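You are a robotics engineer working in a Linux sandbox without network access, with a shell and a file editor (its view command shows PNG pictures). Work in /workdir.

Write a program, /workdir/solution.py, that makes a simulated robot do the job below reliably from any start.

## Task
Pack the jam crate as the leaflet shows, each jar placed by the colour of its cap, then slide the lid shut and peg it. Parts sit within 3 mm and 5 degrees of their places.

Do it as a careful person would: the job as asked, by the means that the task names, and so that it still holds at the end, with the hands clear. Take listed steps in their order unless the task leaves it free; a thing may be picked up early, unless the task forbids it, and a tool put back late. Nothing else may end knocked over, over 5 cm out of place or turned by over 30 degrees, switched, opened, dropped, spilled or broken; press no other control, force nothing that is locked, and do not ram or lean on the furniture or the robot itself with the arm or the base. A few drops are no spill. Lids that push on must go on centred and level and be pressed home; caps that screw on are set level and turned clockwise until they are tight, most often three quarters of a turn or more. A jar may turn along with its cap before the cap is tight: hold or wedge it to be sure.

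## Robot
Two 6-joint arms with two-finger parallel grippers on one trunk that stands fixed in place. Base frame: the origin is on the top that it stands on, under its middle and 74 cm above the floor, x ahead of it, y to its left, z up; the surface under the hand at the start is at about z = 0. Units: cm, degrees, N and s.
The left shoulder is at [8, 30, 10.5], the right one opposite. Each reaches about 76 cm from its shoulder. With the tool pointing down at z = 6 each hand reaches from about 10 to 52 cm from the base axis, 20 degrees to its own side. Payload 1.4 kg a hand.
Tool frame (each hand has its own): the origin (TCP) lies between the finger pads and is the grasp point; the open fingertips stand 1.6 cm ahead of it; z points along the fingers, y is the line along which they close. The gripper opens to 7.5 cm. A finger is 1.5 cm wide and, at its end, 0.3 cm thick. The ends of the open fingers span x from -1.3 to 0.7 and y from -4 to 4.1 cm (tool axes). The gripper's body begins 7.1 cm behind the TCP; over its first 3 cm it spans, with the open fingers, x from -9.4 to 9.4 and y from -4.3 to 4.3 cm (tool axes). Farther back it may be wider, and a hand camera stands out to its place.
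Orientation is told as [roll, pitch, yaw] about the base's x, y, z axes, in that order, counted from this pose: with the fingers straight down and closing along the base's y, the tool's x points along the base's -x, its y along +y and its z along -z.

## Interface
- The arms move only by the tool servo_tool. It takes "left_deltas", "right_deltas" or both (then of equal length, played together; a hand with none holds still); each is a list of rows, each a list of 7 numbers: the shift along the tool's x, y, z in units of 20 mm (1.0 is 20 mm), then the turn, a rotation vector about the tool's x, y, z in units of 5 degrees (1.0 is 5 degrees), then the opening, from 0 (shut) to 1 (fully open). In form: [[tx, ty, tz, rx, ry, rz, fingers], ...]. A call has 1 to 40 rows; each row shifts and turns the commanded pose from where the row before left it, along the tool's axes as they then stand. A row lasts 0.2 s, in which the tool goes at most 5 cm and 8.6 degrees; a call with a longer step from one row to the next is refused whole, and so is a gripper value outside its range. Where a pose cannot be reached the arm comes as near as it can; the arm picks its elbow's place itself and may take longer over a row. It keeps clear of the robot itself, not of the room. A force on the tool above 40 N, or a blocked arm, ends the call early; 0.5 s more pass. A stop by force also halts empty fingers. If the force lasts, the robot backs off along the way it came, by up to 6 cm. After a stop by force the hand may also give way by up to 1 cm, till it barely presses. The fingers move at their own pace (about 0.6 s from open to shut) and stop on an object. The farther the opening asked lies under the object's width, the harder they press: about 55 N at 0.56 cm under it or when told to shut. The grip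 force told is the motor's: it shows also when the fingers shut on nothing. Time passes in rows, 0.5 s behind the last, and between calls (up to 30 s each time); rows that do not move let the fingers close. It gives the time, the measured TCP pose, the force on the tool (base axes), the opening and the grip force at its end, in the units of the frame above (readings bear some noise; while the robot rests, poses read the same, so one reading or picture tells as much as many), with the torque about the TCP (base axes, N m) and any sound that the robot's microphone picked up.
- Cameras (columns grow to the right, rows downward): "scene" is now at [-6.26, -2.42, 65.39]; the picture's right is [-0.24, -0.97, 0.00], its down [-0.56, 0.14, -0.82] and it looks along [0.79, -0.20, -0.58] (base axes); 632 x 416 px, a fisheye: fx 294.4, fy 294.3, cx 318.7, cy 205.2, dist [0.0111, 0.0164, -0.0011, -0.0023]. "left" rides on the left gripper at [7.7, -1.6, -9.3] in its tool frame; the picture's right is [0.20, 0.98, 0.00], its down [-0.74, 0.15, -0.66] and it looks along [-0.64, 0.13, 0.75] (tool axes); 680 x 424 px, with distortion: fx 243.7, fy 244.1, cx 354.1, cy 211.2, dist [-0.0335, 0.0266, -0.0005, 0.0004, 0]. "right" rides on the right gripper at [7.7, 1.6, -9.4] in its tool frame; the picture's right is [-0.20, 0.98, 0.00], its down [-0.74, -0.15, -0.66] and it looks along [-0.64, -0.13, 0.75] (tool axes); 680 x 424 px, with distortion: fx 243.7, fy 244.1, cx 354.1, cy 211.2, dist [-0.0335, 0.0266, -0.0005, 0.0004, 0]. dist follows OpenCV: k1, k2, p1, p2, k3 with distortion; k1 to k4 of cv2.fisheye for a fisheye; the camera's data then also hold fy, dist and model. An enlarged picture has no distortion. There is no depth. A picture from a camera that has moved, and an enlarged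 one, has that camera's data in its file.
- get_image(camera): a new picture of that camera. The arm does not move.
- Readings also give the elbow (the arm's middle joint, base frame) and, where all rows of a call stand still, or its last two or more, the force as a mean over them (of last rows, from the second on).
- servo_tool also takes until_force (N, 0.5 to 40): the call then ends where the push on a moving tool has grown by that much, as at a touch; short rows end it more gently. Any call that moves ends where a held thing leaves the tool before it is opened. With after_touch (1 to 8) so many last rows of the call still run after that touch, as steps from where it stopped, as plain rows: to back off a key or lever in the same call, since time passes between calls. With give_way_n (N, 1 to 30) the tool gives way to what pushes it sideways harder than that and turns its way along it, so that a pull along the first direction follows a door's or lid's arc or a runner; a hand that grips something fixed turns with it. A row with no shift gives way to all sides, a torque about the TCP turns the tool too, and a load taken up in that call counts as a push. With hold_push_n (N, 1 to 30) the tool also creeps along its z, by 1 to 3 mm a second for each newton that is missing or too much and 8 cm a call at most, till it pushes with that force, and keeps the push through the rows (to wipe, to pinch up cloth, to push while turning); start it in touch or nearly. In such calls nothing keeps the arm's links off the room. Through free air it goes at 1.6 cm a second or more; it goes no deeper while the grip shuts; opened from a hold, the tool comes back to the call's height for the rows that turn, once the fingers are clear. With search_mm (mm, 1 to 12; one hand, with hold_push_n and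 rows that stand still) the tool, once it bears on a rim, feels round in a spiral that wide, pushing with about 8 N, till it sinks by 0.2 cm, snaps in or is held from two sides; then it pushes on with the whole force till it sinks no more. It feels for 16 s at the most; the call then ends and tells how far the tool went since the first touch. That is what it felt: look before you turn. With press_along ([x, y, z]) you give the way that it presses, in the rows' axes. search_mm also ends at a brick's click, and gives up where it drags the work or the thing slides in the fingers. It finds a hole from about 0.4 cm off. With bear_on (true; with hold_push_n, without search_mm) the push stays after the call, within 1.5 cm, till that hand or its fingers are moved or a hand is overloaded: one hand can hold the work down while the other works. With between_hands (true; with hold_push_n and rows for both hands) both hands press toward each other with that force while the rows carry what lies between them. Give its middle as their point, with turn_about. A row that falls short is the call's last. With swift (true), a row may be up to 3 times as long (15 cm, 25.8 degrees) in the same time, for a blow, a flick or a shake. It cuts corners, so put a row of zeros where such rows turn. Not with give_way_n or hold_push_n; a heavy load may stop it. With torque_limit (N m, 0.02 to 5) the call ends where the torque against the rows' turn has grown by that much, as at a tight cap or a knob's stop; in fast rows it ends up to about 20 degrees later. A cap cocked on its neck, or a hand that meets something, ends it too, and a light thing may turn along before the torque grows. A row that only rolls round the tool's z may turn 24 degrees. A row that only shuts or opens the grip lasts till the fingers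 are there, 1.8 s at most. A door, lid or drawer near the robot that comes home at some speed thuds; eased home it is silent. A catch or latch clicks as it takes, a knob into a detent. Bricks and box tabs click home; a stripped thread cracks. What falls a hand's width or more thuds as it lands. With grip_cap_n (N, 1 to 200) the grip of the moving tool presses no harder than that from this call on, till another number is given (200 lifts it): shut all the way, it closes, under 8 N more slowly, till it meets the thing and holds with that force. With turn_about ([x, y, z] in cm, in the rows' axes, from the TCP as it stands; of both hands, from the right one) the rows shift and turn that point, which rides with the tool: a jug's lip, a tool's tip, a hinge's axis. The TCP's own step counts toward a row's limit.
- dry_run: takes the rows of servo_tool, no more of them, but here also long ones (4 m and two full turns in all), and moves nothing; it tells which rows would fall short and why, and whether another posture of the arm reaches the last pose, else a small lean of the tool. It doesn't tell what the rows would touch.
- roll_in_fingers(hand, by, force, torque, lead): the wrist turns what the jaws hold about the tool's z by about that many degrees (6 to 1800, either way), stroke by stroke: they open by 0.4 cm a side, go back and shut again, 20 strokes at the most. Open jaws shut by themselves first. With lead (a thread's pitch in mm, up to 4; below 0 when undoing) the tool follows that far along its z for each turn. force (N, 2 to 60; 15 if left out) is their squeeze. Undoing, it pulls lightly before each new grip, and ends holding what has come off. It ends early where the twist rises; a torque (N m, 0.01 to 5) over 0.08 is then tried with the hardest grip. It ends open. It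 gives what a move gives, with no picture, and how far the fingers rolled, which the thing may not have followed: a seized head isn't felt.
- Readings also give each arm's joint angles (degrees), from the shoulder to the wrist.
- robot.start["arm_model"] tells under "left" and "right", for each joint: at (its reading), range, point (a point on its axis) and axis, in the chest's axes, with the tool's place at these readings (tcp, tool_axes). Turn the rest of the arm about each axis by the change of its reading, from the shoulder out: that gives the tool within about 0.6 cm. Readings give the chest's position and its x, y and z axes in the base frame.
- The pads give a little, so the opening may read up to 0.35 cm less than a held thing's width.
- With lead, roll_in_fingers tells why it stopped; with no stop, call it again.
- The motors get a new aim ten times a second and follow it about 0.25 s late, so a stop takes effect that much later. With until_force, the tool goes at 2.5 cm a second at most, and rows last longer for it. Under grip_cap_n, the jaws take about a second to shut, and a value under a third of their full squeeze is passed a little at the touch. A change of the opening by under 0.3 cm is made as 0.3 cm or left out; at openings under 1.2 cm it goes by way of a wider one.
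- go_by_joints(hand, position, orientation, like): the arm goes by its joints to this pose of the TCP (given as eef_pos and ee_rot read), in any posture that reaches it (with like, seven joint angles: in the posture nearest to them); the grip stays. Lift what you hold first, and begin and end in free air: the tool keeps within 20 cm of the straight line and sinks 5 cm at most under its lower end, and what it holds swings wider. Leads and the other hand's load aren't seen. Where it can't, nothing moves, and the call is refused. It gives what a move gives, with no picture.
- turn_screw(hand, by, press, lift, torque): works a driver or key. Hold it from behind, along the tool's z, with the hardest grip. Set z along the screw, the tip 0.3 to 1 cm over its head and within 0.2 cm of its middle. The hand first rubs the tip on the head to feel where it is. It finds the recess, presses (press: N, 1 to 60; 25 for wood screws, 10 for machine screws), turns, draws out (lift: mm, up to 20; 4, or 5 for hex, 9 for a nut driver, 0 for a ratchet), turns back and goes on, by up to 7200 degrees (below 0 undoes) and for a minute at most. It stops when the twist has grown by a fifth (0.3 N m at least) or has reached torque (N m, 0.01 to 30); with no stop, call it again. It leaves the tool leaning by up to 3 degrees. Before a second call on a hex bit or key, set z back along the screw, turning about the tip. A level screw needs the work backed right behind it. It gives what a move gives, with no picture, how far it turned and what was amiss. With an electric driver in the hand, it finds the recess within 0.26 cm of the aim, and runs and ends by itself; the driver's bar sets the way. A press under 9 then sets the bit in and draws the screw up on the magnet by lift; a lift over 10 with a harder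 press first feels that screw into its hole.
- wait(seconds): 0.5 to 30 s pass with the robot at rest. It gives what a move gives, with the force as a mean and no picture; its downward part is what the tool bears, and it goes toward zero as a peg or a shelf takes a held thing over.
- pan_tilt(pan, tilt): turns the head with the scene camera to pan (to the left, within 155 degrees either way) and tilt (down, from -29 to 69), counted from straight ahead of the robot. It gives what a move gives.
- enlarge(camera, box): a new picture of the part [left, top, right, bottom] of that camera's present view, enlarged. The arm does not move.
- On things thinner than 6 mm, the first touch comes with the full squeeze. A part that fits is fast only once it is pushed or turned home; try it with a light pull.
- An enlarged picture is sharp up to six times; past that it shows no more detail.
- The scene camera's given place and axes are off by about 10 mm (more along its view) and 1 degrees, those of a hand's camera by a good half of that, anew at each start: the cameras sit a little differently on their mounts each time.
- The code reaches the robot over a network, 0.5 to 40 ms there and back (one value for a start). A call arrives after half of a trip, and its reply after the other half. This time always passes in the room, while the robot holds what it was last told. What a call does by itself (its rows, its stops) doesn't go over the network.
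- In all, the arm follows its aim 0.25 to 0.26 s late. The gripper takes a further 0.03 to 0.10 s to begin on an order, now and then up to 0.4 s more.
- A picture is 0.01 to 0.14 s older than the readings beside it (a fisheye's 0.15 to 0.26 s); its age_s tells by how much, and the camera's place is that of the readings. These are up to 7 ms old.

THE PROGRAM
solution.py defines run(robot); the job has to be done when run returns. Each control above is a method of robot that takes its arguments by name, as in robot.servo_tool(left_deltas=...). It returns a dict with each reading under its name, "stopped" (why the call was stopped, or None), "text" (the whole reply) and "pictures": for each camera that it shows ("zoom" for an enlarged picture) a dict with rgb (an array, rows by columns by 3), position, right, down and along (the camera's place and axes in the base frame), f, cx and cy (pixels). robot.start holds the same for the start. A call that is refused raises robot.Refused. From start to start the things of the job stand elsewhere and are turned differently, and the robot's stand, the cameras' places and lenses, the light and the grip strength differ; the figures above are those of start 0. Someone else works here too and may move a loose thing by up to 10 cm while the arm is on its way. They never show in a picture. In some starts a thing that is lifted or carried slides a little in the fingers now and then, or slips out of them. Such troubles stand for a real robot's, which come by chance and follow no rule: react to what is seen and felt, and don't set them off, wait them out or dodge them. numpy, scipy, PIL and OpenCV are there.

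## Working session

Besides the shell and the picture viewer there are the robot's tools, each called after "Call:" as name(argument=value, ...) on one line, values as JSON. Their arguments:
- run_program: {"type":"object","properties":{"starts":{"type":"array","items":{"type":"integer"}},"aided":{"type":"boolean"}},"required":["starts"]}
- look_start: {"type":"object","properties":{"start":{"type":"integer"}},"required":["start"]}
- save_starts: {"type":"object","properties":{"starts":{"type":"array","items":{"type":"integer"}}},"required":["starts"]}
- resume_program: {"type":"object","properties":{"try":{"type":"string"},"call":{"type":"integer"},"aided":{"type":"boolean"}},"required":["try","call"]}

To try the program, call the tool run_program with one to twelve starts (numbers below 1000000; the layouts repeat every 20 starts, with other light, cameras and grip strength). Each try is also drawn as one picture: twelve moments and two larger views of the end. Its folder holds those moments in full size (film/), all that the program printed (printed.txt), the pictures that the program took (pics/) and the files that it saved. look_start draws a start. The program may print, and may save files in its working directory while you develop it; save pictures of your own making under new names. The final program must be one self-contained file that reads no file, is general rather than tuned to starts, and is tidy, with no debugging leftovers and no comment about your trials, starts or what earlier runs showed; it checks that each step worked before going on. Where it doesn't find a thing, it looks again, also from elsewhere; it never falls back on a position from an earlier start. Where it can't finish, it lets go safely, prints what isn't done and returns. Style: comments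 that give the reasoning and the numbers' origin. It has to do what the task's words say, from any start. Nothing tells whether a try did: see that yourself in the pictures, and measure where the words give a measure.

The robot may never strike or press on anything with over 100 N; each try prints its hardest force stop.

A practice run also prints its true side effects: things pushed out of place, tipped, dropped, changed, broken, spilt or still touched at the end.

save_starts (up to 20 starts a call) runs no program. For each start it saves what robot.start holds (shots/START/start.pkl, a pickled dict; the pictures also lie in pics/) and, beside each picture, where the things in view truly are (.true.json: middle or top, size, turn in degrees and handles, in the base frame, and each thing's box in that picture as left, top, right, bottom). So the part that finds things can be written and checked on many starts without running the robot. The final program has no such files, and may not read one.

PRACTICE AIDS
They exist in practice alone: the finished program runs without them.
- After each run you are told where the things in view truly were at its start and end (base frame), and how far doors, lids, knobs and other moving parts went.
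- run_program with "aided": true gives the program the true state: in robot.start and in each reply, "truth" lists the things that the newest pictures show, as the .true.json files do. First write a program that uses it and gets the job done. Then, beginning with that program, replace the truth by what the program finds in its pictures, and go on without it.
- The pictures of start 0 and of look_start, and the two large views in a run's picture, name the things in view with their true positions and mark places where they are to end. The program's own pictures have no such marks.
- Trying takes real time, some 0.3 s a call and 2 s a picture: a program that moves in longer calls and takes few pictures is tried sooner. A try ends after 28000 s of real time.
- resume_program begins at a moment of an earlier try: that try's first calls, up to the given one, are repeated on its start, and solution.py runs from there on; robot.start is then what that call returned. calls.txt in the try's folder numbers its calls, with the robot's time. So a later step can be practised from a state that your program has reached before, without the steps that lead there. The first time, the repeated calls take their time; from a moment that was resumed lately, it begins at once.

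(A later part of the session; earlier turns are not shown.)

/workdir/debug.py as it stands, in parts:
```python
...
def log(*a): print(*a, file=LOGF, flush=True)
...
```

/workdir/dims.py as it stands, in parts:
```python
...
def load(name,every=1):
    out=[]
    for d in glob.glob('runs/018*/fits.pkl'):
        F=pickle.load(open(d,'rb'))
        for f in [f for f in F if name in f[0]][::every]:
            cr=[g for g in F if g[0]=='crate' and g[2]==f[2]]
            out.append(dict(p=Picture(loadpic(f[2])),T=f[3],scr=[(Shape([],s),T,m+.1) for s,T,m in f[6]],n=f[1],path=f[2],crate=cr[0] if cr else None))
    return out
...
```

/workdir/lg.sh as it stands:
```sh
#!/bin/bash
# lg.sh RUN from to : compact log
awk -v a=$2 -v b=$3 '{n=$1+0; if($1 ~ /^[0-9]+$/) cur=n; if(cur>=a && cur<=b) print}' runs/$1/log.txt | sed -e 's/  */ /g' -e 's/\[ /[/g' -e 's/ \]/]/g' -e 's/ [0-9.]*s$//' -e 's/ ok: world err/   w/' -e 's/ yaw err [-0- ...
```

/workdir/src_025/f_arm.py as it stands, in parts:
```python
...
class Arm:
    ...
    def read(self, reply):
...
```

Call:
run_program(starts=[0,1,2,3,4,5,6,7,8,9,10,11], aided=true)

```text
start 0: the program ran to its end; ended at 894 s after 661 calls; force stops 0; side effects: none; picture: runs/026_start0/film.png
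truly, at the start (base frame, cm): jam crate middle [37.3, 1.9, 4.5], turned -94.0 degrees; long divider middle [44.0, -25.0, 3.0], turned -90.0 degrees; short divider middle [38.5, -18.2, 3.0], turned -90.0 degrees; short divider middle [38.5, -31.8, 3.0], turned -90.0 degrees; strawberry jam jar middle [31.2, 21.9, 3.8], turned -123.0 degrees; quince jam jar middle [39.7, 31.0, 3.8], turned -109.0 degrees; plum jam jar middle [22.4, 21.7, 3.8], turned -95.0 degrees; gooseberry jam jar middle [40.0, 22.2, 3.8], turned -81.0 degrees; apricot jam jar middle [22.1, 30.5, 3.8], turned -67.0 degrees; blueberry jam jar middle [30.9, 30.7, 3.8], turned -53.0 degrees; sliding lid middle [28.0, -22.8, 3.0], turned -90.0 degrees; lid peg middle [27.5, -35.8, 2.3], turned -90.0 degrees; green tray middle [33.5, -25.0, 1.1], turned -90.0 degrees; green tray middle [31.1, 26.3, 0.8], turned -88.0 degrees; yellow t-shirt middle [43.7, 53.6, 3.4], its own corners (two of the hem, then the upper outer ends) [[43.7, 46.7, 0.2], [43.7, 52.4, 0.1], [53.0, 56.5, 0.1], [35.5, 47.7, 0.5]], the middle of its top edge [44.2, 62.7, 0.2], 21% lying open; jam crate leaflet middle [59.2, 8.4, 13.3], turned -88.0 degrees
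truly, at the end (base frame, cm): jam crate middle [23.0, 3.0, 4.5], turned -90.0 degrees; long divider middle [23.0, 3.1, 3.2], turned -90.0 degrees; short divider middle [23.0, 6.2, 3.2], turned -177.0 degrees; short divider middle [23.0, 0.1, 3.2], turned -2.0 degrees; strawberry jam jar middle [26.0, 9.3, 4.0], turned 41.0 degrees; quince jam jar middle [26.0, 3.1, 4.0], turned -109.0 degrees; plum jam jar middle [26.0, -2.9, 4.0], turned -96.0 degrees; gooseberry jam jar middle [20.0, 9.2, 4.0], turned -10.0 degrees; apricot jam jar middle [20.2, 30.8, 3.6], turned -82.0 degrees; blueberry jam jar middle [19.9, -2.7, 4.0], turned -44.0 degrees; sliding lid middle [28.0, -22.8, 3.0], turned -90.0 degrees; lid peg middle [27.5, -35.8, 2.3], turned -90.0 degrees; green tray middle [31.1, 26.3, 0.8], turned -88.0 degrees; green tray middle [33.5, -25.0, 1.1], turned -90.0 degrees; yellow t-shirt middle [43.7, 53.6, 3.4], its own corners (two of the hem, then the upper outer ends) [[43.7, 46.7, 0.2], [43.7, 52.4, 0.1], [53.0, 56.5, 0.1], [35.5, 47.7, 0.5]], the middle of its top edge [44.2, 62.7, 0.2], 21% lying open
164 Trouble: forced drop
236 Trouble: forced drop
305 Trouble: forced drop
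381 Trouble: forced drop
445 Trouble: forced drop
510 Trouble: forced drop
550 Trouble: the orange jar is not to be seen
587 Trouble: the orange jar is not to be seen
624 Trouble: the orange jar is not to be seen
661 Trouble: the orange jar is not to be seen
661 Not done: purple jar, orange jar, lid, peg

start 1: the program ran to its end; ended at 907 s after 670 calls; force stops 0; side effects: none; picture: runs/026_start1/film.png
truly, at the start (base frame, cm): jam crate middle [33.5, 5.1, 4.5], turned -164.0 degrees; long divider middle [44.0, -25.0, 3.0], turned -90.0 degrees; short divider middle [38.5, -18.2, 3.0], turned -90.0 degrees; short divider middle [38.5, -31.8, 3.0], turned -90.0 degrees; strawberry jam jar middle [33.0, 21.6, 3.8], turned -125.0 degrees; quince jam jar middle [41.8, 30.4, 3.8], turned -111.0 degrees; plum jam jar middle [24.2, 21.6, 3.8], turned -97.0 degrees; gooseberry jam jar middle [41.8, 21.6, 3.8], turned -83.0 degrees; apricot jam jar middle [24.2, 30.4, 3.8], turned -69.0 degrees; blueberry jam jar middle [33.0, 30.4, 3.8], turned -55.0 degrees; sliding lid middle [28.0, -22.8, 3.0], turned -90.0 degrees; lid peg middle [27.5, -35.8, 2.3], turned -90.0 degrees; green tray middle [33.0, 26.0, 0.8], turned -90.0 degrees; green tray middle [33.5, -25.0, 1.1], turned -90.0 degrees; yellow t-shirt middle [43.7, 53.6, 3.4], its own corners (two of the hem, then the upper outer ends) [[43.7, 46.7, 0.2], [43.7, 52.4, 0.1], [53.0, 56.5, 0.1], [35.5, 47.7, 0.5]], the middle of its top edge [44.2, 62.7, 0.2], 21% lying open; jam crate leaflet middle [59.8, 8.6, 13.3], turned -89.0 degrees
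truly, at the end (base frame, cm): jam crate middle [21.8, 2.8, 4.5], turned -91.0 degrees; long divider middle [21.7, 2.9, 3.2], turned -91.0 degrees; short divider middle [21.8, 5.9, 3.2], turned -179.0 degrees; short divider middle [21.7, -0.2, 3.2], turned 0.0 degrees; strawberry jam jar middle [24.9, 9.0, 4.0], turned 57.0 degrees; quince jam jar middle [24.7, 2.9, 4.0], turned -112.0 degrees; plum jam jar middle [24.9, -3.2, 4.0], turned -99.0 degrees; gooseberry jam jar middle [18.8, 9.0, 4.0], turned -14.0 degrees; apricot jam jar middle [25.6, 20.5, 3.1], turned 79.0 degrees; blueberry jam jar middle [18.6, -3.1, 4.0], turned -57.0 degrees; sliding lid middle [28.0, -22.8, 3.0], turned -90.0 degrees; lid peg middle [27.4, -35.8, 2.3], turned -90.0 degrees; green tray middle [33.0, 26.0, 0.8], turned -90.0 degrees; green tray middle [33.4, -25.0, 1.1], turned -90.0 degrees; yellow t-shirt middle [43.7, 53.6, 3.4], its own corners (two of the hem, then the upper outer ends) [[43.7, 46.7, 0.2], [43.7, 52.4, 0.1], [53.0, 56.5, 0.1], [35.5, 47.7, 0.5]], the middle of its top edge [44.2, 62.7, 0.2], 21% lying open
163 Trouble: forced drop
232 Trouble: forced drop
306 Trouble: forced drop
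382 Trouble: forced drop
453 Trouble: forced drop
519 Trouble: forced drop
559 Trouble: the orange jar is not to be seen
596 Trouble: the orange jar is not to be seen
633 Trouble: the orange jar is not to be seen
670 Trouble: the orange jar is not to be seen
670 Not done: purple jar, orange jar, lid, peg

start 2: the program ran to its end; ended at 711 s after 500 calls; force stops 0; side effects: none; picture: runs/026_start2/film.png
truly, at the start (base frame, cm): jam crate middle [34.4, 4.2, 4.5], turned -179.0 degrees; long divider middle [44.0, -25.0, 3.0], turned -90.0 degrees; short divider middle [38.5, -18.2, 3.0], turned -90.0 degrees; short divider middle [38.5, -31.8, 3.0], turned -90.0 degrees; strawberry jam jar middle [33.0, 21.6, 3.8], turned -125.0 degrees; quince jam jar middle [41.8, 30.4, 3.8], turned -111.0 degrees; plum jam jar middle [24.2, 21.6, 3.8], turned -97.0 degrees; gooseberry jam jar middle [41.8, 21.6, 3.8], turned -83.0 degrees; apricot jam jar middle [24.2, 30.4, 3.8], turned -69.0 degrees; blueberry jam jar middle [33.0, 30.4, 3.8], turned -55.0 degrees; sliding lid middle [28.0, -22.8, 3.0], turned -90.0 degrees; lid peg middle [27.5, -35.8, 2.3], turned -90.0 degrees; green tray middle [33.0, 26.0, 0.8], turned -90.0 degrees; green tray middle [33.5, -25.0, 1.1], turned -90.0 degrees; yellow t-shirt middle [43.7, 53.6, 3.4], its own corners (two of the hem, then the upper outer ends) [[43.7, 46.7, 0.2], [43.7, 52.4, 0.1], [53.0, 56.5, 0.1], [35.5, 47.7, 0.5]], the middle of its top edge [44.2, 62.7, 0.2], 21% lying open; jam crate leaflet middle [59.0, 4.8, 13.3], turned -90.0 degrees
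truly, at the end (base frame, cm): jam crate middle [22.3, 3.2, 4.5], turned -91.0 degrees; long divider middle [22.3, 3.2, 3.2], turned -91.0 degrees; short divider middle [22.3, 6.3, 3.2], turned 179.0 degrees; short divider middle [22.2, 0.2, 3.2], turned -3.0 degrees; strawberry jam jar middle [25.6, 9.3, 4.0], turned 98.0 degrees; quince jam jar middle [25.2, 3.2, 4.0], turned -112.0 degrees; plum jam jar middle [25.2, -2.8, 4.0], turned -99.0 degrees; gooseberry jam jar middle [19.5, 9.4, 4.0], turned -10.0 degrees; apricot jam jar middle [19.2, 3.2, 4.0], turned -31.0 degrees; blueberry jam jar middle [18.9, -2.8, 4.0], turned -54.0 degrees; sliding lid middle [24.8, -20.6, 3.0], turned -91.0 degrees; lid peg middle [27.5, -35.8, 2.3], turned -90.0 degrees; green tray middle [33.0, 26.0, 0.8], turned -90.0 degrees; green tray middle [33.5, -25.0, 1.1], turned -90.0 degrees; yellow t-shirt middle [43.7, 53.6, 3.4], its own corners (two of the hem, then the upper outer ends) [[43.7, 46.7, 0.2], [43.7, 52.4, 0.1], [53.0, 56.5, 0.1], [35.5, 47.7, 0.5]], the middle of its top edge [44.2, 62.7, 0.2], 21% lying open
411 Trouble: forced drop
440 Trouble: the peg is not to be seen
460 Trouble: the peg is not to be seen
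480 Trouble: the peg is not to be seen
500 Trouble: the peg is not to be seen
500 Not done: lid, peg

start 3: the program ran to its end; ended at 743 s after 497 calls; force stops 0; side effects: none; picture: runs/026_start3/film.png
truly, at the start (base frame, cm): jam crate middle [27.9, 1.6, 4.5], turned 176.0 degrees; long divider middle [44.2, -26.2, 3.0], turned -94.0 degrees; short divider middle [39.2, -19.0, 3.0], turned -94.0 degrees; short divider middle [38.2, -32.6, 3.0], turned -94.0 degrees; strawberry jam jar middle [31.9, 22.1, 3.8], turned -123.0 degrees; quince jam jar middle [40.3, 31.2, 3.8], turned -109.0 degrees; plum jam jar middle [23.1, 21.7, 3.8], turned -95.0 degrees; gooseberry jam jar middle [40.7, 22.5, 3.8], turned -81.0 degrees; apricot jam jar middle [22.7, 30.5, 3.8], turned -67.0 degrees; blueberry jam jar middle [31.5, 30.9, 3.8], turned -53.0 degrees; sliding lid middle [28.4, -22.8, 3.0], turned -94.0 degrees; lid peg middle [27.0, -35.7, 2.3], turned -94.0 degrees; green tray middle [31.7, 26.5, 0.8], turned -88.0 degrees; green tray middle [33.7, -25.4, 1.1], turned -94.0 degrees; yellow t-shirt middle [43.7, 53.6, 3.4], its own corners (two of the hem, then the upper outer ends) [[43.7, 46.7, 0.2], [43.7, 52.4, 0.1], [53.0, 56.5, 0.1], [35.5, 47.7, 0.5]], the middle of its top edge [44.2, 62.7, 0.2], 21% lying open; jam crate leaflet middle [59.5, 7.2, 13.3], turned -90.0 degrees
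truly, at the end (base frame, cm): jam crate middle [24.9, 3.5, 4.5], turned -93.0 degrees; long divider middle [24.9, 3.6, 3.2], turned -93.0 degrees; short divider middle [25.0, 6.6, 3.2], turned 179.0 degrees; short divider middle [24.8, 0.5, 3.2], turned 176.0 degrees; strawberry jam jar middle [28.4, 9.4, 4.0], turned 57.0 degrees; quince jam jar middle [27.9, 3.4, 4.0], turned -111.0 degrees; plum jam jar middle [27.7, -2.7, 4.0], turned -98.0 degrees; gooseberry jam jar middle [22.3, 9.8, 4.0], turned 132.0 degrees; apricot jam jar middle [21.9, 3.7, 4.0], turned -29.0 degrees; blueberry jam jar middle [21.6, -2.4, 4.0], turned -56.0 degrees; sliding lid middle [24.8, 2.8, 9.0], turned -93.0 degrees; lid peg middle [24.4, -6.3, 8.3], turned -73.0 degrees; green tray middle [31.7, 26.5, 0.8], turned -88.0 degrees; green tray middle [33.8, -25.4, 1.1], turned -94.0 degrees; yellow t-shirt middle [43.7, 53.6, 3.4], its own corners (two of the hem, then the upper outer ends) [[43.7, 46.7, 0.2], [43.7, 52.4, 0.1], [53.0, 56.5, 0.1], [35.5, 47.7, 0.5]], the middle of its top edge [44.2, 62.7, 0.2], 21% lying open
407 Trouble: forced drop
497 The crate is packed, shut and pegged.

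start 4: the program ran to its end; ended at 474 s after 334 calls; force stops 0; side effects: none; picture: runs/026_start4/film.png
truly, at the start (base frame, cm): jam crate middle [32.8, 0.9, 4.5], turned 9.0 degrees; long divider middle [44.0, -25.0, 3.0], turned -90.0 degrees; short divider middle [38.5, -18.2, 3.0], turned -90.0 degrees; short divider middle [38.5, -31.8, 3.0], turned -90.0 degrees; strawberry jam jar middle [33.4, 21.8, 3.8], turned -127.0 degrees; quince jam jar middle [42.4, 30.3, 3.8], turned -113.0 degrees; plum jam jar middle [24.6, 22.0, 3.8], turned -99.0 degrees; gooseberry jam jar middle [42.2, 21.5, 3.8], turned -85.0 degrees; apricot jam jar middle [24.8, 30.8, 3.8], turned -71.0 degrees; blueberry jam jar middle [33.6, 30.6, 3.8], turned -57.0 degrees; sliding lid middle [28.0, -22.8, 3.0], turned -90.0 degrees; lid peg middle [27.5, -35.8, 2.3], turned -90.0 degrees; green tray middle [33.5, 26.2, 0.8], turned -92.0 degrees; green tray middle [33.5, -25.0, 1.1], turned -90.0 degrees; yellow t-shirt middle [43.7, 53.6, 3.4], its own corners (two of the hem, then the upper outer ends) [[43.7, 46.7, 0.2], [43.7, 52.4, 0.1], [53.0, 56.5, 0.1], [35.5, 47.7, 0.5]], the middle of its top edge [44.2, 62.7, 0.2], 21% lying open; jam crate leaflet middle [58.8, 5.5, 13.3], turned -91.0 degrees
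truly, at the end (base frame, cm): jam crate middle [23.2, 2.6, 4.5], turned -89.0 degrees; long divider middle [23.2, 2.7, 3.2], turned -89.0 degrees; short divider middle [23.2, 5.7, 3.2], turned -179.0 degrees; short divider middle [23.2, -0.5, 3.2], turned 1.0 degrees; strawberry jam jar middle [35.0, 24.8, 3.1], turned 20.0 degrees; quince jam jar middle [42.4, 30.3, 3.8], turned -113.0 degrees; plum jam jar middle [24.6, 22.0, 3.8], turned -99.0 degrees; gooseberry jam jar middle [42.2, 21.5, 3.8], turned -85.0 degrees; apricot jam jar middle [24.8, 30.8, 3.8], turned -71.0 degrees; blueberry jam jar middle [33.7, 31.0, 3.8], turned -56.0 degrees; sliding lid middle [28.0, -22.8, 3.0], turned -90.0 degrees; lid peg middle [27.5, -35.8, 2.3], turned -90.0 degrees; green tray middle [33.5, 26.2, 0.8], turned -92.0 degrees; green tray middle [33.5, -25.0, 1.1], turned -90.0 degrees; yellow t-shirt middle [43.7, 53.6, 3.4], its own corners (two of the hem, then the upper outer ends) [[43.7, 46.7, 0.2], [43.7, 52.4, 0.1], [53.0, 56.5, 0.1], [35.5, 47.7, 0.5]], the middle of its top edge [44.2, 62.7, 0.2], 21% lying open
36 Trouble: the crate is not where it should be
183 Trouble: forced drop
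217 Trouble: the jar under the hand is not the red jar
249 Trouble: the jar under the hand is not the red jar
287 Trouble: the red jar is not to be seen
333 Trouble: the red jar is not where it should be
334 Not done: red jar, purple jar, yellow jar, green jar, blue jar, orange jar, lid, peg

start 5: the program ran to its end; ended at 470 s after 332 calls; force stops 0; side effects: none; picture: runs/026_start5/film.png
truly, at the start (base frame, cm): jam crate middle [34.7, 3.5, 4.5], turned -95.0 degrees; long divider middle [44.0, -25.0, 3.0], turned -90.0 degrees; short divider middle [38.5, -18.2, 3.0], turned -90.0 degrees; short divider middle [38.5, -31.8, 3.0], turned -90.0 degrees; strawberry jam jar middle [34.7, 22.4, 3.8], turned -120.0 degrees; quince jam jar middle [42.8, 31.9, 3.8], turned -106.0 degrees; plum jam jar middle [25.9, 21.7, 3.8], turned -92.0 degrees; gooseberry jam jar middle [43.5, 23.1, 3.8], turned -78.0 degrees; apricot jam jar middle [25.2, 30.5, 3.8], turned -64.0 degrees; blueberry jam jar middle [34.0, 31.2, 3.8], turned -50.0 degrees; sliding lid middle [28.0, -22.8, 3.0], turned -90.0 degrees; lid peg middle [27.5, -35.8, 2.3], turned -90.0 degrees; green tray middle [34.4, 26.8, 0.8], turned -85.0 degrees; green tray middle [33.5, -25.0, 1.1], turned -90.0 degrees; yellow t-shirt middle [43.7, 53.6, 3.4], its own corners (two of the hem, then the upper outer ends) [[43.7, 46.7, 0.2], [43.7, 52.4, 0.1], [53.0, 56.5, 0.1], [35.5, 47.7, 0.5]], the middle of its top edge [44.2, 62.7, 0.2], 21% lying open; jam crate leaflet middle [60.0, 6.0, 13.3], turned -90.0 degrees
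truly, at the end (base frame, cm): jam crate middle [24.1, 2.7, 4.5], turned -89.0 degrees; long divider middle [24.1, 2.8, 3.2], turned -89.0 degrees; short divider middle [24.0, 5.9, 3.2], turned -179.0 degrees; short divider middle [24.1, -0.3, 3.2], turned -179.0 degrees; strawberry jam jar middle [34.4, 23.7, 3.1], turned 162.0 degrees; quince jam jar middle [42.8, 31.9, 3.8], turned -106.0 degrees; plum jam jar middle [25.7, 21.9, 3.8], turned -91.0 degrees; gooseberry jam jar middle [43.5, 23.1, 3.8], turned -78.0 degrees; apricot jam jar middle [25.2, 30.5, 3.8], turned -64.0 degrees; blueberry jam jar middle [34.0, 31.2, 3.8], turned -50.0 degrees; sliding lid middle [28.0, -22.7, 3.0], turned -90.0 degrees; lid peg middle [27.5, -35.8, 2.3], turned -90.0 degrees; green tray middle [34.4, 26.8, 0.8], turned -85.0 degrees; green tray middle [33.5, -25.0, 1.1], turned -90.0 degrees; yellow t-shirt middle [43.7, 53.6, 3.4], its own corners (two of the hem, then the upper outer ends) [[43.7, 46.7, 0.2], [43.7, 52.4, 0.1], [53.0, 56.5, 0.1], [35.5, 47.7, 0.5]], the middle of its top edge [44.2, 62.7, 0.2], 21% lying open
181 Trouble: forced drop
221 Trouble: the red jar is not to be seen
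258 Trouble: the red jar is not to be seen
295 Trouble: the red jar is not to be seen
332 Trouble: the red jar is not to be seen
332 Not done: red jar, purple jar, yellow jar, green jar, blue jar, orange jar, lid, peg

start 6: the program ran to its end; ended at 456 s after 319 calls; force stops 0; side effects: none; picture: runs/026_start6/film.png
truly, at the start (base frame, cm): jam crate middle [34.6, 0.9, 4.5], turned 166.0 degrees; long divider middle [44.0, -25.0, 3.0], turned -90.0 degrees; short divider middle [38.5, -18.2, 3.0], turned -90.0 degrees; short divider middle [38.5, -31.8, 3.0], turned -90.0 degrees; strawberry jam jar middle [33.0, 21.6, 3.8], turned -125.0 degrees; quince jam jar middle [41.8, 30.4, 3.8], turned -111.0 degrees; plum jam jar middle [24.2, 21.6, 3.8], turned -97.0 degrees; gooseberry jam jar middle [41.8, 21.6, 3.8], turned -83.0 degrees; apricot jam jar middle [24.2, 30.4, 3.8], turned -69.0 degrees; blueberry jam jar middle [33.0, 30.4, 3.8], turned -55.0 degrees; sliding lid middle [28.0, -22.8, 3.0], turned -90.0 degrees; lid peg middle [27.5, -35.8, 2.3], turned -90.0 degrees; green tray middle [33.0, 26.0, 0.8], turned -90.0 degrees; green tray middle [33.5, -25.0, 1.1], turned -90.0 degrees; yellow t-shirt middle [43.7, 53.6, 3.4], its own corners (two of the hem, then the upper outer ends) [[43.7, 46.7, 0.2], [43.7, 52.4, 0.1], [53.0, 56.5, 0.1], [35.5, 47.7, 0.5]], the middle of its top edge [44.2, 62.7, 0.2], 21% lying open; jam crate leaflet middle [59.6, 7.8, 13.3], turned -88.0 degrees
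truly, at the end (base frame, cm): jam crate middle [23.6, 3.8, 4.5], turned -91.0 degrees; long divider middle [23.6, 3.9, 3.2], turned -91.0 degrees; short divider middle [23.6, 6.9, 3.2], turned 179.0 degrees; short divider middle [23.6, 0.9, 3.2], turned -1.0 degrees; strawberry jam jar middle [36.7, 21.0, 3.1], turned -9.0 degrees; quince jam jar middle [41.8, 30.4, 3.8], turned -111.0 degrees; plum jam jar middle [22.6, 22.5, 3.8], turned -89.0 degrees; gooseberry jam jar middle [42.2, 21.6, 3.8], turned -85.0 degrees; apricot jam jar middle [24.2, 30.4, 3.8], turned -69.0 degrees; blueberry jam jar middle [33.0, 30.4, 3.8], turned -55.0 degrees; sliding lid middle [28.0, -22.8, 3.0], turned -90.0 degrees; lid peg middle [27.5, -35.8, 2.3], turned -90.0 degrees; green tray middle [33.0, 26.0, 0.8], turned -90.0 degrees; green tray middle [33.5, -25.0, 1.1], turned -90.0 degrees; yellow t-shirt middle [43.7, 53.6, 3.4], its own corners (two of the hem, then the upper outer ends) [[43.7, 46.7, 0.2], [43.7, 52.4, 0.1], [53.0, 56.5, 0.1], [35.5, 47.7, 0.5]], the middle of its top edge [44.2, 62.7, 0.2], 21% lying open
168 Trouble: forced drop
208 Trouble: the red jar is not to be seen
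245 Trouble: the red jar is not to be seen
282 Trouble: the red jar is not to be seen
319 Trouble: the red jar is not to be seen
319 Not done: red jar, purple jar, yellow jar, green jar, blue jar, orange jar, lid, peg

start 7: the program ran to its end; ended at 469 s after 356 calls; force stops 0; side effects: none; picture: runs/026_start7/film.png
truly, at the start (base frame, cm): jam crate middle [37.4, 3.0, 4.5], turned -89.0 degrees; long divider middle [43.8, -25.8, 3.0], turned -90.0 degrees; short divider middle [38.3, -19.1, 3.0], turned -90.0 degrees; short divider middle [38.4, -32.7, 3.0], turned -90.0 degrees; strawberry jam jar middle [33.0, 21.6, 3.8], turned -125.0 degrees; quince jam jar middle [41.8, 30.4, 3.8], turned -111.0 degrees; plum jam jar middle [24.2, 21.6, 3.8], turned -97.0 degrees; gooseberry jam jar middle [41.8, 21.6, 3.8], turned -83.0 degrees; apricot jam jar middle [24.2, 30.4, 3.8], turned -69.0 degrees; blueberry jam jar middle [33.0, 30.4, 3.8], turned -55.0 degrees; sliding lid middle [27.8, -23.7, 3.0], turned -90.0 degrees; lid peg middle [27.4, -36.8, 2.3], turned -90.0 degrees; green tray middle [33.0, 26.0, 0.8], turned -90.0 degrees; green tray middle [33.3, -25.9, 1.1], turned -90.0 degrees; yellow t-shirt middle [43.7, 53.6, 3.4], its own corners (two of the hem, then the upper outer ends) [[43.7, 46.7, 0.2], [43.7, 52.4, 0.1], [53.0, 56.5, 0.1], [35.5, 47.7, 0.5]], the middle of its top edge [44.2, 62.7, 0.2], 21% lying open; jam crate leaflet middle [59.1, 5.0, 13.3], turned -90.0 degrees
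truly, at the end (base frame, cm): jam crate middle [24.2, 2.8, 4.5], turned -89.0 degrees; long divider middle [24.2, 2.7, 3.2], turned -89.0 degrees; short divider middle [24.1, 5.8, 3.2], turned -179.0 degrees; short divider middle [24.2, -0.4, 3.2], turned 1.0 degrees; strawberry jam jar middle [27.1, 8.8, 4.0], turned 101.0 degrees; quince jam jar middle [41.8, 30.4, 3.8], turned -111.0 degrees; plum jam jar middle [29.0, 25.1, 3.1], turned 1.0 degrees; gooseberry jam jar middle [41.8, 21.6, 3.8], turned -83.0 degrees; apricot jam jar middle [24.2, 30.5, 3.8], turned -68.0 degrees; blueberry jam jar middle [33.2, 30.6, 3.8], turned -56.0 degrees; sliding lid middle [27.8, -23.7, 3.0], turned -90.0 degrees; lid peg middle [27.4, -36.8, 2.3], turned -90.0 degrees; green tray middle [33.0, 26.0, 0.8], turned -90.0 degrees; green tray middle [33.3, -25.9, 1.1], turned -90.0 degrees; yellow t-shirt middle [43.7, 53.6, 3.4], its own corners (two of the hem, then the upper outer ends) [[43.7, 46.7, 0.2], [43.7, 52.4, 0.1], [53.0, 56.5, 0.1], [35.5, 47.7, 0.5]], the middle of its top edge [44.2, 62.7, 0.2], 21% lying open
204 Trouble: forced drop
244 Trouble: the purple jar is not to be seen
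281 Trouble: the purple jar is not to be seen
318 Trouble: the purple jar is not to be seen
355 Trouble: the purple jar is not to be seen
356 Not done: purple jar, yellow jar, green jar, blue jar, orange jar, lid, peg

start 8: the program ran to its end; ended at 568 s after 414 calls; force stops 0; side effects: none; picture: runs/026_start8/film.png
truly, at the start (base frame, cm): jam crate middle [32.9, 0.8, 4.5], turned -23.0 degrees; long divider middle [44.0, -25.0, 3.0], turned -90.0 degrees; short divider middle [38.5, -18.2, 3.0], turned -90.0 degrees; short divider middle [38.5, -31.8, 3.0], turned -90.0 degrees; strawberry jam jar middle [32.1, 22.3, 3.8], turned -125.0 degrees; quince jam jar middle [42.0, 32.3, 3.8], turned 56.0 degrees; plum jam jar middle [23.3, 22.3, 3.8], turned -97.0 degrees; gooseberry jam jar middle [40.9, 22.3, 3.8], turned -83.0 degrees; apricot jam jar middle [23.3, 31.1, 3.8], turned -69.0 degrees; blueberry jam jar middle [32.1, 31.1, 3.8], turned -55.0 degrees; sliding lid middle [28.0, -22.8, 3.0], turned -90.0 degrees; lid peg middle [27.5, -35.8, 2.3], turned -90.0 degrees; green tray middle [32.1, 26.7, 0.8], turned -90.0 degrees; green tray middle [33.5, -25.0, 1.1], turned -90.0 degrees; yellow t-shirt middle [43.7, 53.6, 3.4], its own corners (two of the hem, then the upper outer ends) [[43.7, 46.7, 0.2], [43.7, 52.4, 0.1], [53.0, 56.5, 0.1], [35.5, 47.7, 0.5]], the middle of its top edge [44.2, 62.7, 0.2], 21% lying open; jam crate leaflet middle [59.0, 8.7, 13.3], turned -91.0 degrees
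truly, at the end (base frame, cm): jam crate middle [22.4, 3.5, 4.5], turned -90.0 degrees; long divider middle [22.4, 3.6, 3.2], turned -90.0 degrees; short divider middle [22.4, 6.6, 3.2], turned 162.0 degrees; short divider middle [22.4, 0.5, 3.2], turned -164.0 degrees; strawberry jam jar middle [25.4, 9.7, 4.0], turned 21.0 degrees; quince jam jar middle [19.3, 4.7, 4.0], turned -146.0 degrees; plum jam jar middle [25.4, -2.3, 4.0], turned -115.0 degrees; gooseberry jam jar middle [40.9, 22.3, 3.8], turned -83.0 degrees; apricot jam jar middle [23.3, 31.1, 3.8], turned -69.0 degrees; blueberry jam jar middle [32.1, 31.1, 3.8], turned -55.0 degrees; sliding lid middle [28.0, -22.7, 3.0], turned -90.0 degrees; lid peg middle [27.5, -35.8, 2.3], turned -90.0 degrees; green tray middle [32.1, 26.7, 0.8], turned -90.0 degrees; green tray middle [33.5, -25.0, 1.1], turned -90.0 degrees; yellow t-shirt middle [43.7, 53.6, 3.4], its own corners (two of the hem, then the upper outer ends) [[43.7, 46.7, 0.2], [43.7, 52.4, 0.1], [53.0, 56.5, 0.1], [35.5, 47.7, 0.5]], the middle of its top edge [44.2, 62.7, 0.2], 21% lying open; jam crate leaflet middle [59.0, 8.7, 13.3], turned -91.0 degrees
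36 Trouble: the crate is not where it should be
263 Trouble: forced drop
303 Trouble: the yellow jar is not to be seen
340 Trouble: the yellow jar is not to be seen
377 Trouble: the yellow jar is not to be seen
414 Trouble: the yellow jar is not to be seen
414 Not done: purple jar, yellow jar, green jar, blue jar, orange jar, lid, peg

start 9: the program ran to its end; ended at 989 s after 705 calls; force stops 3, the hardest at 54 N; side effects: none; picture: runs/026_start9/film.png
truly, at the start (base frame, cm): jam crate middle [35.2, 5.4, 4.5], turned -168.0 degrees; long divider middle [44.0, -25.0, 3.0], turned -90.0 degrees; short divider middle [38.5, -18.2, 3.0], turned -90.0 degrees; short divider middle [38.5, -31.8, 3.0], turned -90.0 degrees; strawberry jam jar middle [32.9, 21.8, 3.8], turned -125.0 degrees; quince jam jar middle [41.6, 30.6, 3.8], turned -111.0 degrees; plum jam jar middle [24.1, 21.7, 3.8], turned -97.0 degrees; gooseberry jam jar middle [41.7, 21.8, 3.8], turned -83.0 degrees; apricot jam jar middle [24.0, 30.5, 3.8], turned -69.0 degrees; blueberry jam jar middle [32.8, 30.6, 3.8], turned -55.0 degrees; sliding lid middle [28.0, -22.8, 3.0], turned -90.0 degrees; lid peg middle [27.5, -35.8, 2.3], turned -90.0 degrees; green tray middle [32.9, 26.2, 0.8], turned -90.0 degrees; green tray middle [33.5, -25.0, 1.1], turned -90.0 degrees; yellow t-shirt middle [43.7, 53.6, 3.4], its own corners (two of the hem, then the upper outer ends) [[43.7, 46.7, 0.2], [43.7, 52.4, 0.1], [53.0, 56.5, 0.1], [35.5, 47.7, 0.5]], the middle of its top edge [44.2, 62.7, 0.2], 21% lying open; jam crate leaflet middle [59.1, -0.3, 13.3], turned -90.0 degrees
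truly, at the end (base frame, cm): jam crate middle [23.9, 3.2, 4.5], turned -91.0 degrees; long divider middle [23.9, 3.2, 3.2], turned -91.0 degrees; short divider middle [23.9, 6.3, 3.2], turned 179.0 degrees; short divider middle [23.9, 0.2, 3.2], turned -180.0 degrees; strawberry jam jar middle [27.0, 9.4, 4.0], turned 58.0 degrees; quince jam jar middle [26.8, 3.3, 4.0], turned -99.0 degrees; plum jam jar middle [27.0, -2.7, 4.0], turned -99.0 degrees; gooseberry jam jar middle [21.0, 9.4, 4.0], turned -10.0 degrees; apricot jam jar middle [21.0, 3.3, 4.0], turned -33.0 degrees; blueberry jam jar middle [20.7, -2.7, 4.0], turned -64.0 degrees; sliding lid middle [23.9, 2.5, 9.0], turned -91.0 degrees; lid peg middle [23.8, -6.5, 8.3], turned -70.0 degrees; green tray middle [32.9, 26.2, 0.8], turned -90.0 degrees; green tray middle [33.7, -25.0, 1.1], turned -90.0 degrees; yellow t-shirt middle [43.7, 53.6, 3.4], its own corners (two of the hem, then the upper outer ends) [[43.7, 46.7, 0.2], [43.7, 52.4, 0.1], [53.0, 56.5, 0.1], [35.5, 47.7, 0.5]], the middle of its top edge [44.2, 62.7, 0.2], 21% lying open
167 Trouble: forced drop
231 Trouble: forced drop
288 Trouble: the yellow jar does not come free
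320 Trouble: forced drop
378 Trouble: forced drop
402 Trouble: the left arm stopped: stopped in row 1 (left hand): the force on the tool passed its limit at 51 N (the readings are from after the stop); the commanded pose is now the measured one
428 Trouble: the left arm stopped: stopped in row 1 (left hand): the force on the tool passed its limit at 54 N (the readings are from after the stop); the commanded pose is now the measured one
454 Trouble: the left arm stopped: stopped in row 1 (left hand): the force on the tool passed its limit at 53 N (the readings are from after the stop); the commanded pose is now the measured one
512 Trouble: forced drop
565 Trouble: forced drop
705 The crate is packed, shut and pegged.

start 10: the program ran to its end; ended at 553 s after 426 calls; force stops 0; side effects: none; picture: runs/026_start10/film.png
truly, at the start (base frame, cm): jam crate middle [33.5, 3.5, 4.5], turned -90.0 degrees; long divider middle [43.9, -23.7, 3.0], turned -92.0 degrees; short divider middle [38.6, -16.7, 3.0], turned -92.0 degrees; short divider middle [38.1, -30.3, 3.0], turned -92.0 degrees; strawberry jam jar middle [33.0, 21.6, 3.8], turned -125.0 degrees; quince jam jar middle [41.8, 30.4, 3.8], turned -111.0 degrees; plum jam jar middle [24.2, 21.6, 3.8], turned -97.0 degrees; gooseberry jam jar middle [41.8, 21.6, 3.8], turned -83.0 degrees; apricot jam jar middle [24.2, 30.4, 3.8], turned -69.0 degrees; blueberry jam jar middle [33.0, 30.4, 3.8], turned -55.0 degrees; sliding lid middle [28.0, -20.9, 3.0], turned -92.0 degrees; lid peg middle [26.9, -33.9, 2.3], turned -92.0 degrees; green tray middle [33.0, 26.0, 0.8], turned -90.0 degrees; green tray middle [33.4, -23.3, 1.1], turned -92.0 degrees; yellow t-shirt middle [43.7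, 53.6, 3.4], its own corners (two of the hem, then the upper outer ends) [[43.7, 46.7, 0.2], [43.7, 52.4, 0.1], [53.0, 56.5, 0.1], [35.5, 47.7, 0.5]], the middle of its top edge [44.2, 62.7, 0.2], 21% lying open; jam crate leaflet middle [59.6, 6.6, 13.3], turned -91.0 degrees
truly, at the end (base frame, cm): jam crate middle [24.3, 3.4, 4.5], turned -90.0 degrees; long divider middle [24.3, 3.4, 3.2], turned -90.0 degrees; short divider middle [24.3, 6.5, 3.2], turned -180.0 degrees; short divider middle [24.3, 0.4, 3.2], turned -179.0 degrees; strawberry jam jar middle [27.4, 9.6, 4.0], turned 60.0 degrees; quince jam jar middle [27.3, 3.5, 4.0], turned -111.0 degrees; plum jam jar middle [27.4, -2.5, 4.0], turned -97.0 degrees; gooseberry jam jar middle [43.8, 24.6, 3.1], turned -5.0 degrees; apricot jam jar middle [24.2, 30.4, 3.8], turned -69.0 degrees; blueberry jam jar middle [33.0, 30.4, 3.8], turned -55.0 degrees; sliding lid middle [27.9, -20.9, 3.0], turned -92.0 degrees; lid peg middle [26.9, -33.9, 2.3], turned -92.0 degrees; green tray middle [33.0, 26.0, 0.8], turned -90.0 degrees; green tray middle [33.4, -23.3, 1.1], turned -92.0 degrees; yellow t-shirt middle [43.7, 53.6, 3.4], its own corners (two of the hem, then the upper outer ends) [[43.7, 46.7, 0.2], [43.7, 52.4, 0.1], [53.0, 56.5, 0.1], [35.5, 47.7, 0.5]], the middle of its top edge [44.2, 62.7, 0.2], 21% lying open
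275 Trouble: forced drop
315 Trouble: the green jar is not to be seen
352 Trouble: the green jar is not to be seen
389 Trouble: the green jar is not to be seen
426 Trouble: the green jar is not to be seen
426 Not done: green jar, blue jar, orange jar, lid, peg

start 11: the program ran to its end; ended at 568 s after 422 calls; force stops 0; side effects: none; picture: runs/026_start11/film.png
truly, at the start (base frame, cm): jam crate middle [33.2, 3.3, 4.5], turned -86.0 degrees; long divider middle [43.5, -24.2, 3.0], turned -92.0 degrees; short divider middle [38.3, -17.2, 3.0], turned -92.0 degrees; short divider middle [37.8, -30.7, 3.0], turned -92.0 degrees; strawberry jam jar middle [34.2, 21.9, 3.8], turned -121.0 degrees; quince jam jar middle [42.4, 31.2, 3.8], turned -107.0 degrees; plum jam jar middle [25.4, 21.3, 3.8], turned -93.0 degrees; gooseberry jam jar middle [42.9, 22.4, 3.8], turned -79.0 degrees; apricot jam jar middle [24.8, 30.1, 3.8], turned -65.0 degrees; blueberry jam jar middle [33.6, 30.7, 3.8], turned -51.0 degrees; sliding lid middle [27.6, -21.3, 3.0], turned -92.0 degrees; lid peg middle [26.6, -34.3, 2.3], turned -92.0 degrees; green tray middle [33.9, 26.3, 0.8], turned -86.0 degrees; green tray middle [33.1, -23.7, 1.1], turned -92.0 degrees; yellow t-shirt middle [43.7, 53.6, 3.4], its own corners (two of the hem, then the upper outer ends) [[43.7, 46.7, 0.2], [43.7, 52.4, 0.1], [53.0, 56.5, 0.1], [35.5, 47.7, 0.5]], the middle of its top edge [44.2, 62.7, 0.2], 21% lying open; jam crate leaflet middle [59.6, 5.3, 13.3], turned -89.0 degrees
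truly, at the end (base frame, cm): jam crate middle [22.3, -1.6, 4.5], turned -86.0 degrees; long divider middle [22.2, -1.5, 3.2], turned -86.0 degrees; short divider middle [22.0, 1.5, 3.2], turned -176.0 degrees; short divider middle [22.4, -4.5, 3.2], turned -175.0 degrees; strawberry jam jar middle [24.9, 4.8, 4.0], turned 87.0 degrees; quince jam jar middle [25.3, -1.4, 4.0], turned -104.0 degrees; plum jam jar middle [25.5, -7.4, 4.0], turned -90.0 degrees; gooseberry jam jar middle [23.7, 1.0, 10.1], turned 5.0 degrees; apricot jam jar middle [24.8, 30.1, 3.8], turned -65.0 degrees; blueberry jam jar middle [33.6, 30.7, 3.8], turned -51.0 degrees; sliding lid middle [27.9, -23.6, 3.0], turned -88.0 degrees; lid peg middle [28.0, -36.7, 2.3], turned -87.0 degrees; green tray middle [33.5, -25.7, 1.1], turned -87.0 degrees; green tray middle [33.9, 26.3, 0.8], turned -86.0 degrees; yellow t-shirt middle [43.7, 53.6, 3.4], its own corners (two of the hem, then the upper outer ends) [[43.7, 46.7, 0.2], [43.7, 52.4, 0.1], [53.0, 56.5, 0.1], [35.5, 47.7, 0.5]], the middle of its top edge [44.2, 62.7, 0.2], 21% lying open
273 Trouble: forced drop
313 Trouble: the green jar is not to be seen
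344 Trouble: the green jar is not where it should be
385 Trouble: the green jar is not to be seen
422 Trouble: the green jar is not to be seen
422 Not done: purple jar, green jar, blue jar, orange jar, lid, peg
```

```bash
cd /workdir
python3 - <<'EOF'
import cv2,glob,numpy as np,pickle,re
ims=[]
for s in (0,1,2,4,5,6,7,8,10,11):
    d=f'runs/026_start{s}'; L=open(d+'/log.txt').read()
    R=pickle.load(open(d+'/replies.pkl','rb')); P=[p for p in sorted(glob.glob(d+'/pics/*.png')) if '/000_' not in p]; P=dict(zip([i+1 for i,(n,_) in enumerate(R) if n in('get_image','enlarge')],P))
    n=int(re.findall(r'(\d+) PRINT Trouble: forced',L)[-1])
    # the head's overview or the crate zoom after the drop
    cands=[k for k in P if k>n and 'zoom' in P[k]]
    import json
    k=min(cands[:14],key=lambda k:json.load(open(P[k][:-4]+'.json'))['f']) if s not in(8,11) else cands[0]
    I=cv2.imread(P[k])
    if s not in (8,11,2): I=I[170:430,20:280]
    if s==2: I=I[170:470,300:600]
    I=cv2.resize(I,(300,300),interpolation=cv2.INTER_CUBIC); cv2.putText(I,f'{s} n={n}',(4,16),0,0.55,(255,255,255),2); ims.append(I)
cv2.imwrite('m.png',np.vstack([np.hstack(ims[:5]),np.hstack(ims[5:])]))
EOF
./lg.sh 026_start9 396 403 | grep -v "^   w" | cut -c1-170; ./lg.sh 026_start2 412 441 | grep "peg\|lid" | cut -c1-150 | head -20
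```

```text
 396 go left [20.52 9.65 7.91] miss [-0.32 0.25 2.61] [-0.95 -0.84 -0.04] F [1.5 -3.5 23.5] gap 5.58
 397 go left [20.52 9.65 7.91] miss [-0.28 0.3 2.6] [-1.15 -1.06 0.06] F [-2.9 -2.2 24.1] gap 5.57
 398 go left [20.52 9.65 7.91] miss [-0.29 0.28 2.6] [-1.15 -1.06 0.06] F [0.5 -2.6 24.4] gap 5.58
 399 go left [20.52 9.65 7.91] miss [-0.29 0.28 2.6] [-1.15 -1.06 0.06] F [-1.5 -1.3 23.7] gap 5.58
 400 go left [20.52 9.65 7.91] miss [-0.29 0.28 2.6] [-1.15 -1.05 -0.04] F [-1.7 -1.3 20.2] gap 5.58
 401 fit green jar share 0.76 n 88 odd 5.5 shift [-0.01 -0.05 -0.14 0.06 0. 0.]
402 STOPPED stopped in row 1 (left hand): the force on the tool passed its limit at 51 N (the readings are from after the stop); the commanded pose is now the measured on
402 PRINT Trouble: the left arm stopped: stopped in row 1 (left hand): the force on the tool passed its limit at 51 N (the readings are from after the stop); the commande
 402 t=597 > recover
 418 t=566 > seek lid 
 419 fit lid share 0.18 n 490 odd 3.2 shift [-0.42 0.04 0.02 -0.37 -0.15 0.54]
 420 fit lid share 0.71 n 125 odd 16.0 shift [-0.03 -0.24 -0.36 -0.2 -0.21 0.11]
 420 fit lid share 0.71 n 125 odd 30.0 shift [-1.02 -0.23 -0.43 -0.19 -0.16 0.07]
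 420 fit lid share 0.61 n 201 odd 21.9 shift [0.35 -0.61 0.24 -0.04 -0.23 0.03]
 420 fit lid share 0.63 n 200 odd 18.9 shift [-0.57 -0.42 -0.07 0.19 0.23 0.07]
 420 fit lid share 0.60 n 199 odd 39.7 shift [-1.56 -0.43 -0.05 0.13 0.22 0.08]
 420 fit lid share 0.38 n 185 odd 17.7 shift [1.06 0.07 0.29 -0.07 -0.07 0.05]
 420 fit lid share 0.40 n 184 odd 8.0 shift [0.2 0.15 -0.39 -0.06 -0.16 -0.02]
 420 fit lid share 0.35 n 193 odd 1.2 shift [0.06 0.06 -0.15 0.02 0.01 -0.11]
 420 fit lid share 0.36 n 195 odd 9.1 shift [-0.92 0.03 -0.08 -0. 0.1 -0.01]
 420 fit lid share 0.30 n 212 odd 3.0 shift [0.13 0.19 0.02 0.07 -0.05 0.19]
 420 fit lid share 0.39 n 227 odd 14.7 shift [1.04 0.17 0.07 0.07 -0.02 0.33]
 420 fit lid share 0.43 n 215 odd 11.8 shift [0.76 0.1 0.25 0.12 -0.01 0.27]
 420 fit lid share 0.48 n 217 odd 16.7 shift [-0.1 0.38 -0.26 -0.12 -0.37 -0.77]
 420 fit lid share 0.47 n 214 odd 16.3 shift [-0.84 0.24 0.03 0.02 -0.35 -0.51]
 420 fit lid share 0.37 n 214 odd 16.1 shift [-1.12 0.21 -0.02 -0.01 0.01 0.32]
 420 fit lid share 0.31 n 201 odd 6.0 shift [0.52 0.21 0.03 0.03 -0.06 0.15]
 420 fit lid share 0.51 n 184 odd 23.9 shift [1.39 0.19 0.09 0.06 -0.03 0.25]
 420 fit lid share 0.61 n 180 odd 15.9 shift [1.09 0.21 0.05 0.03 -0.18 0.08]
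```

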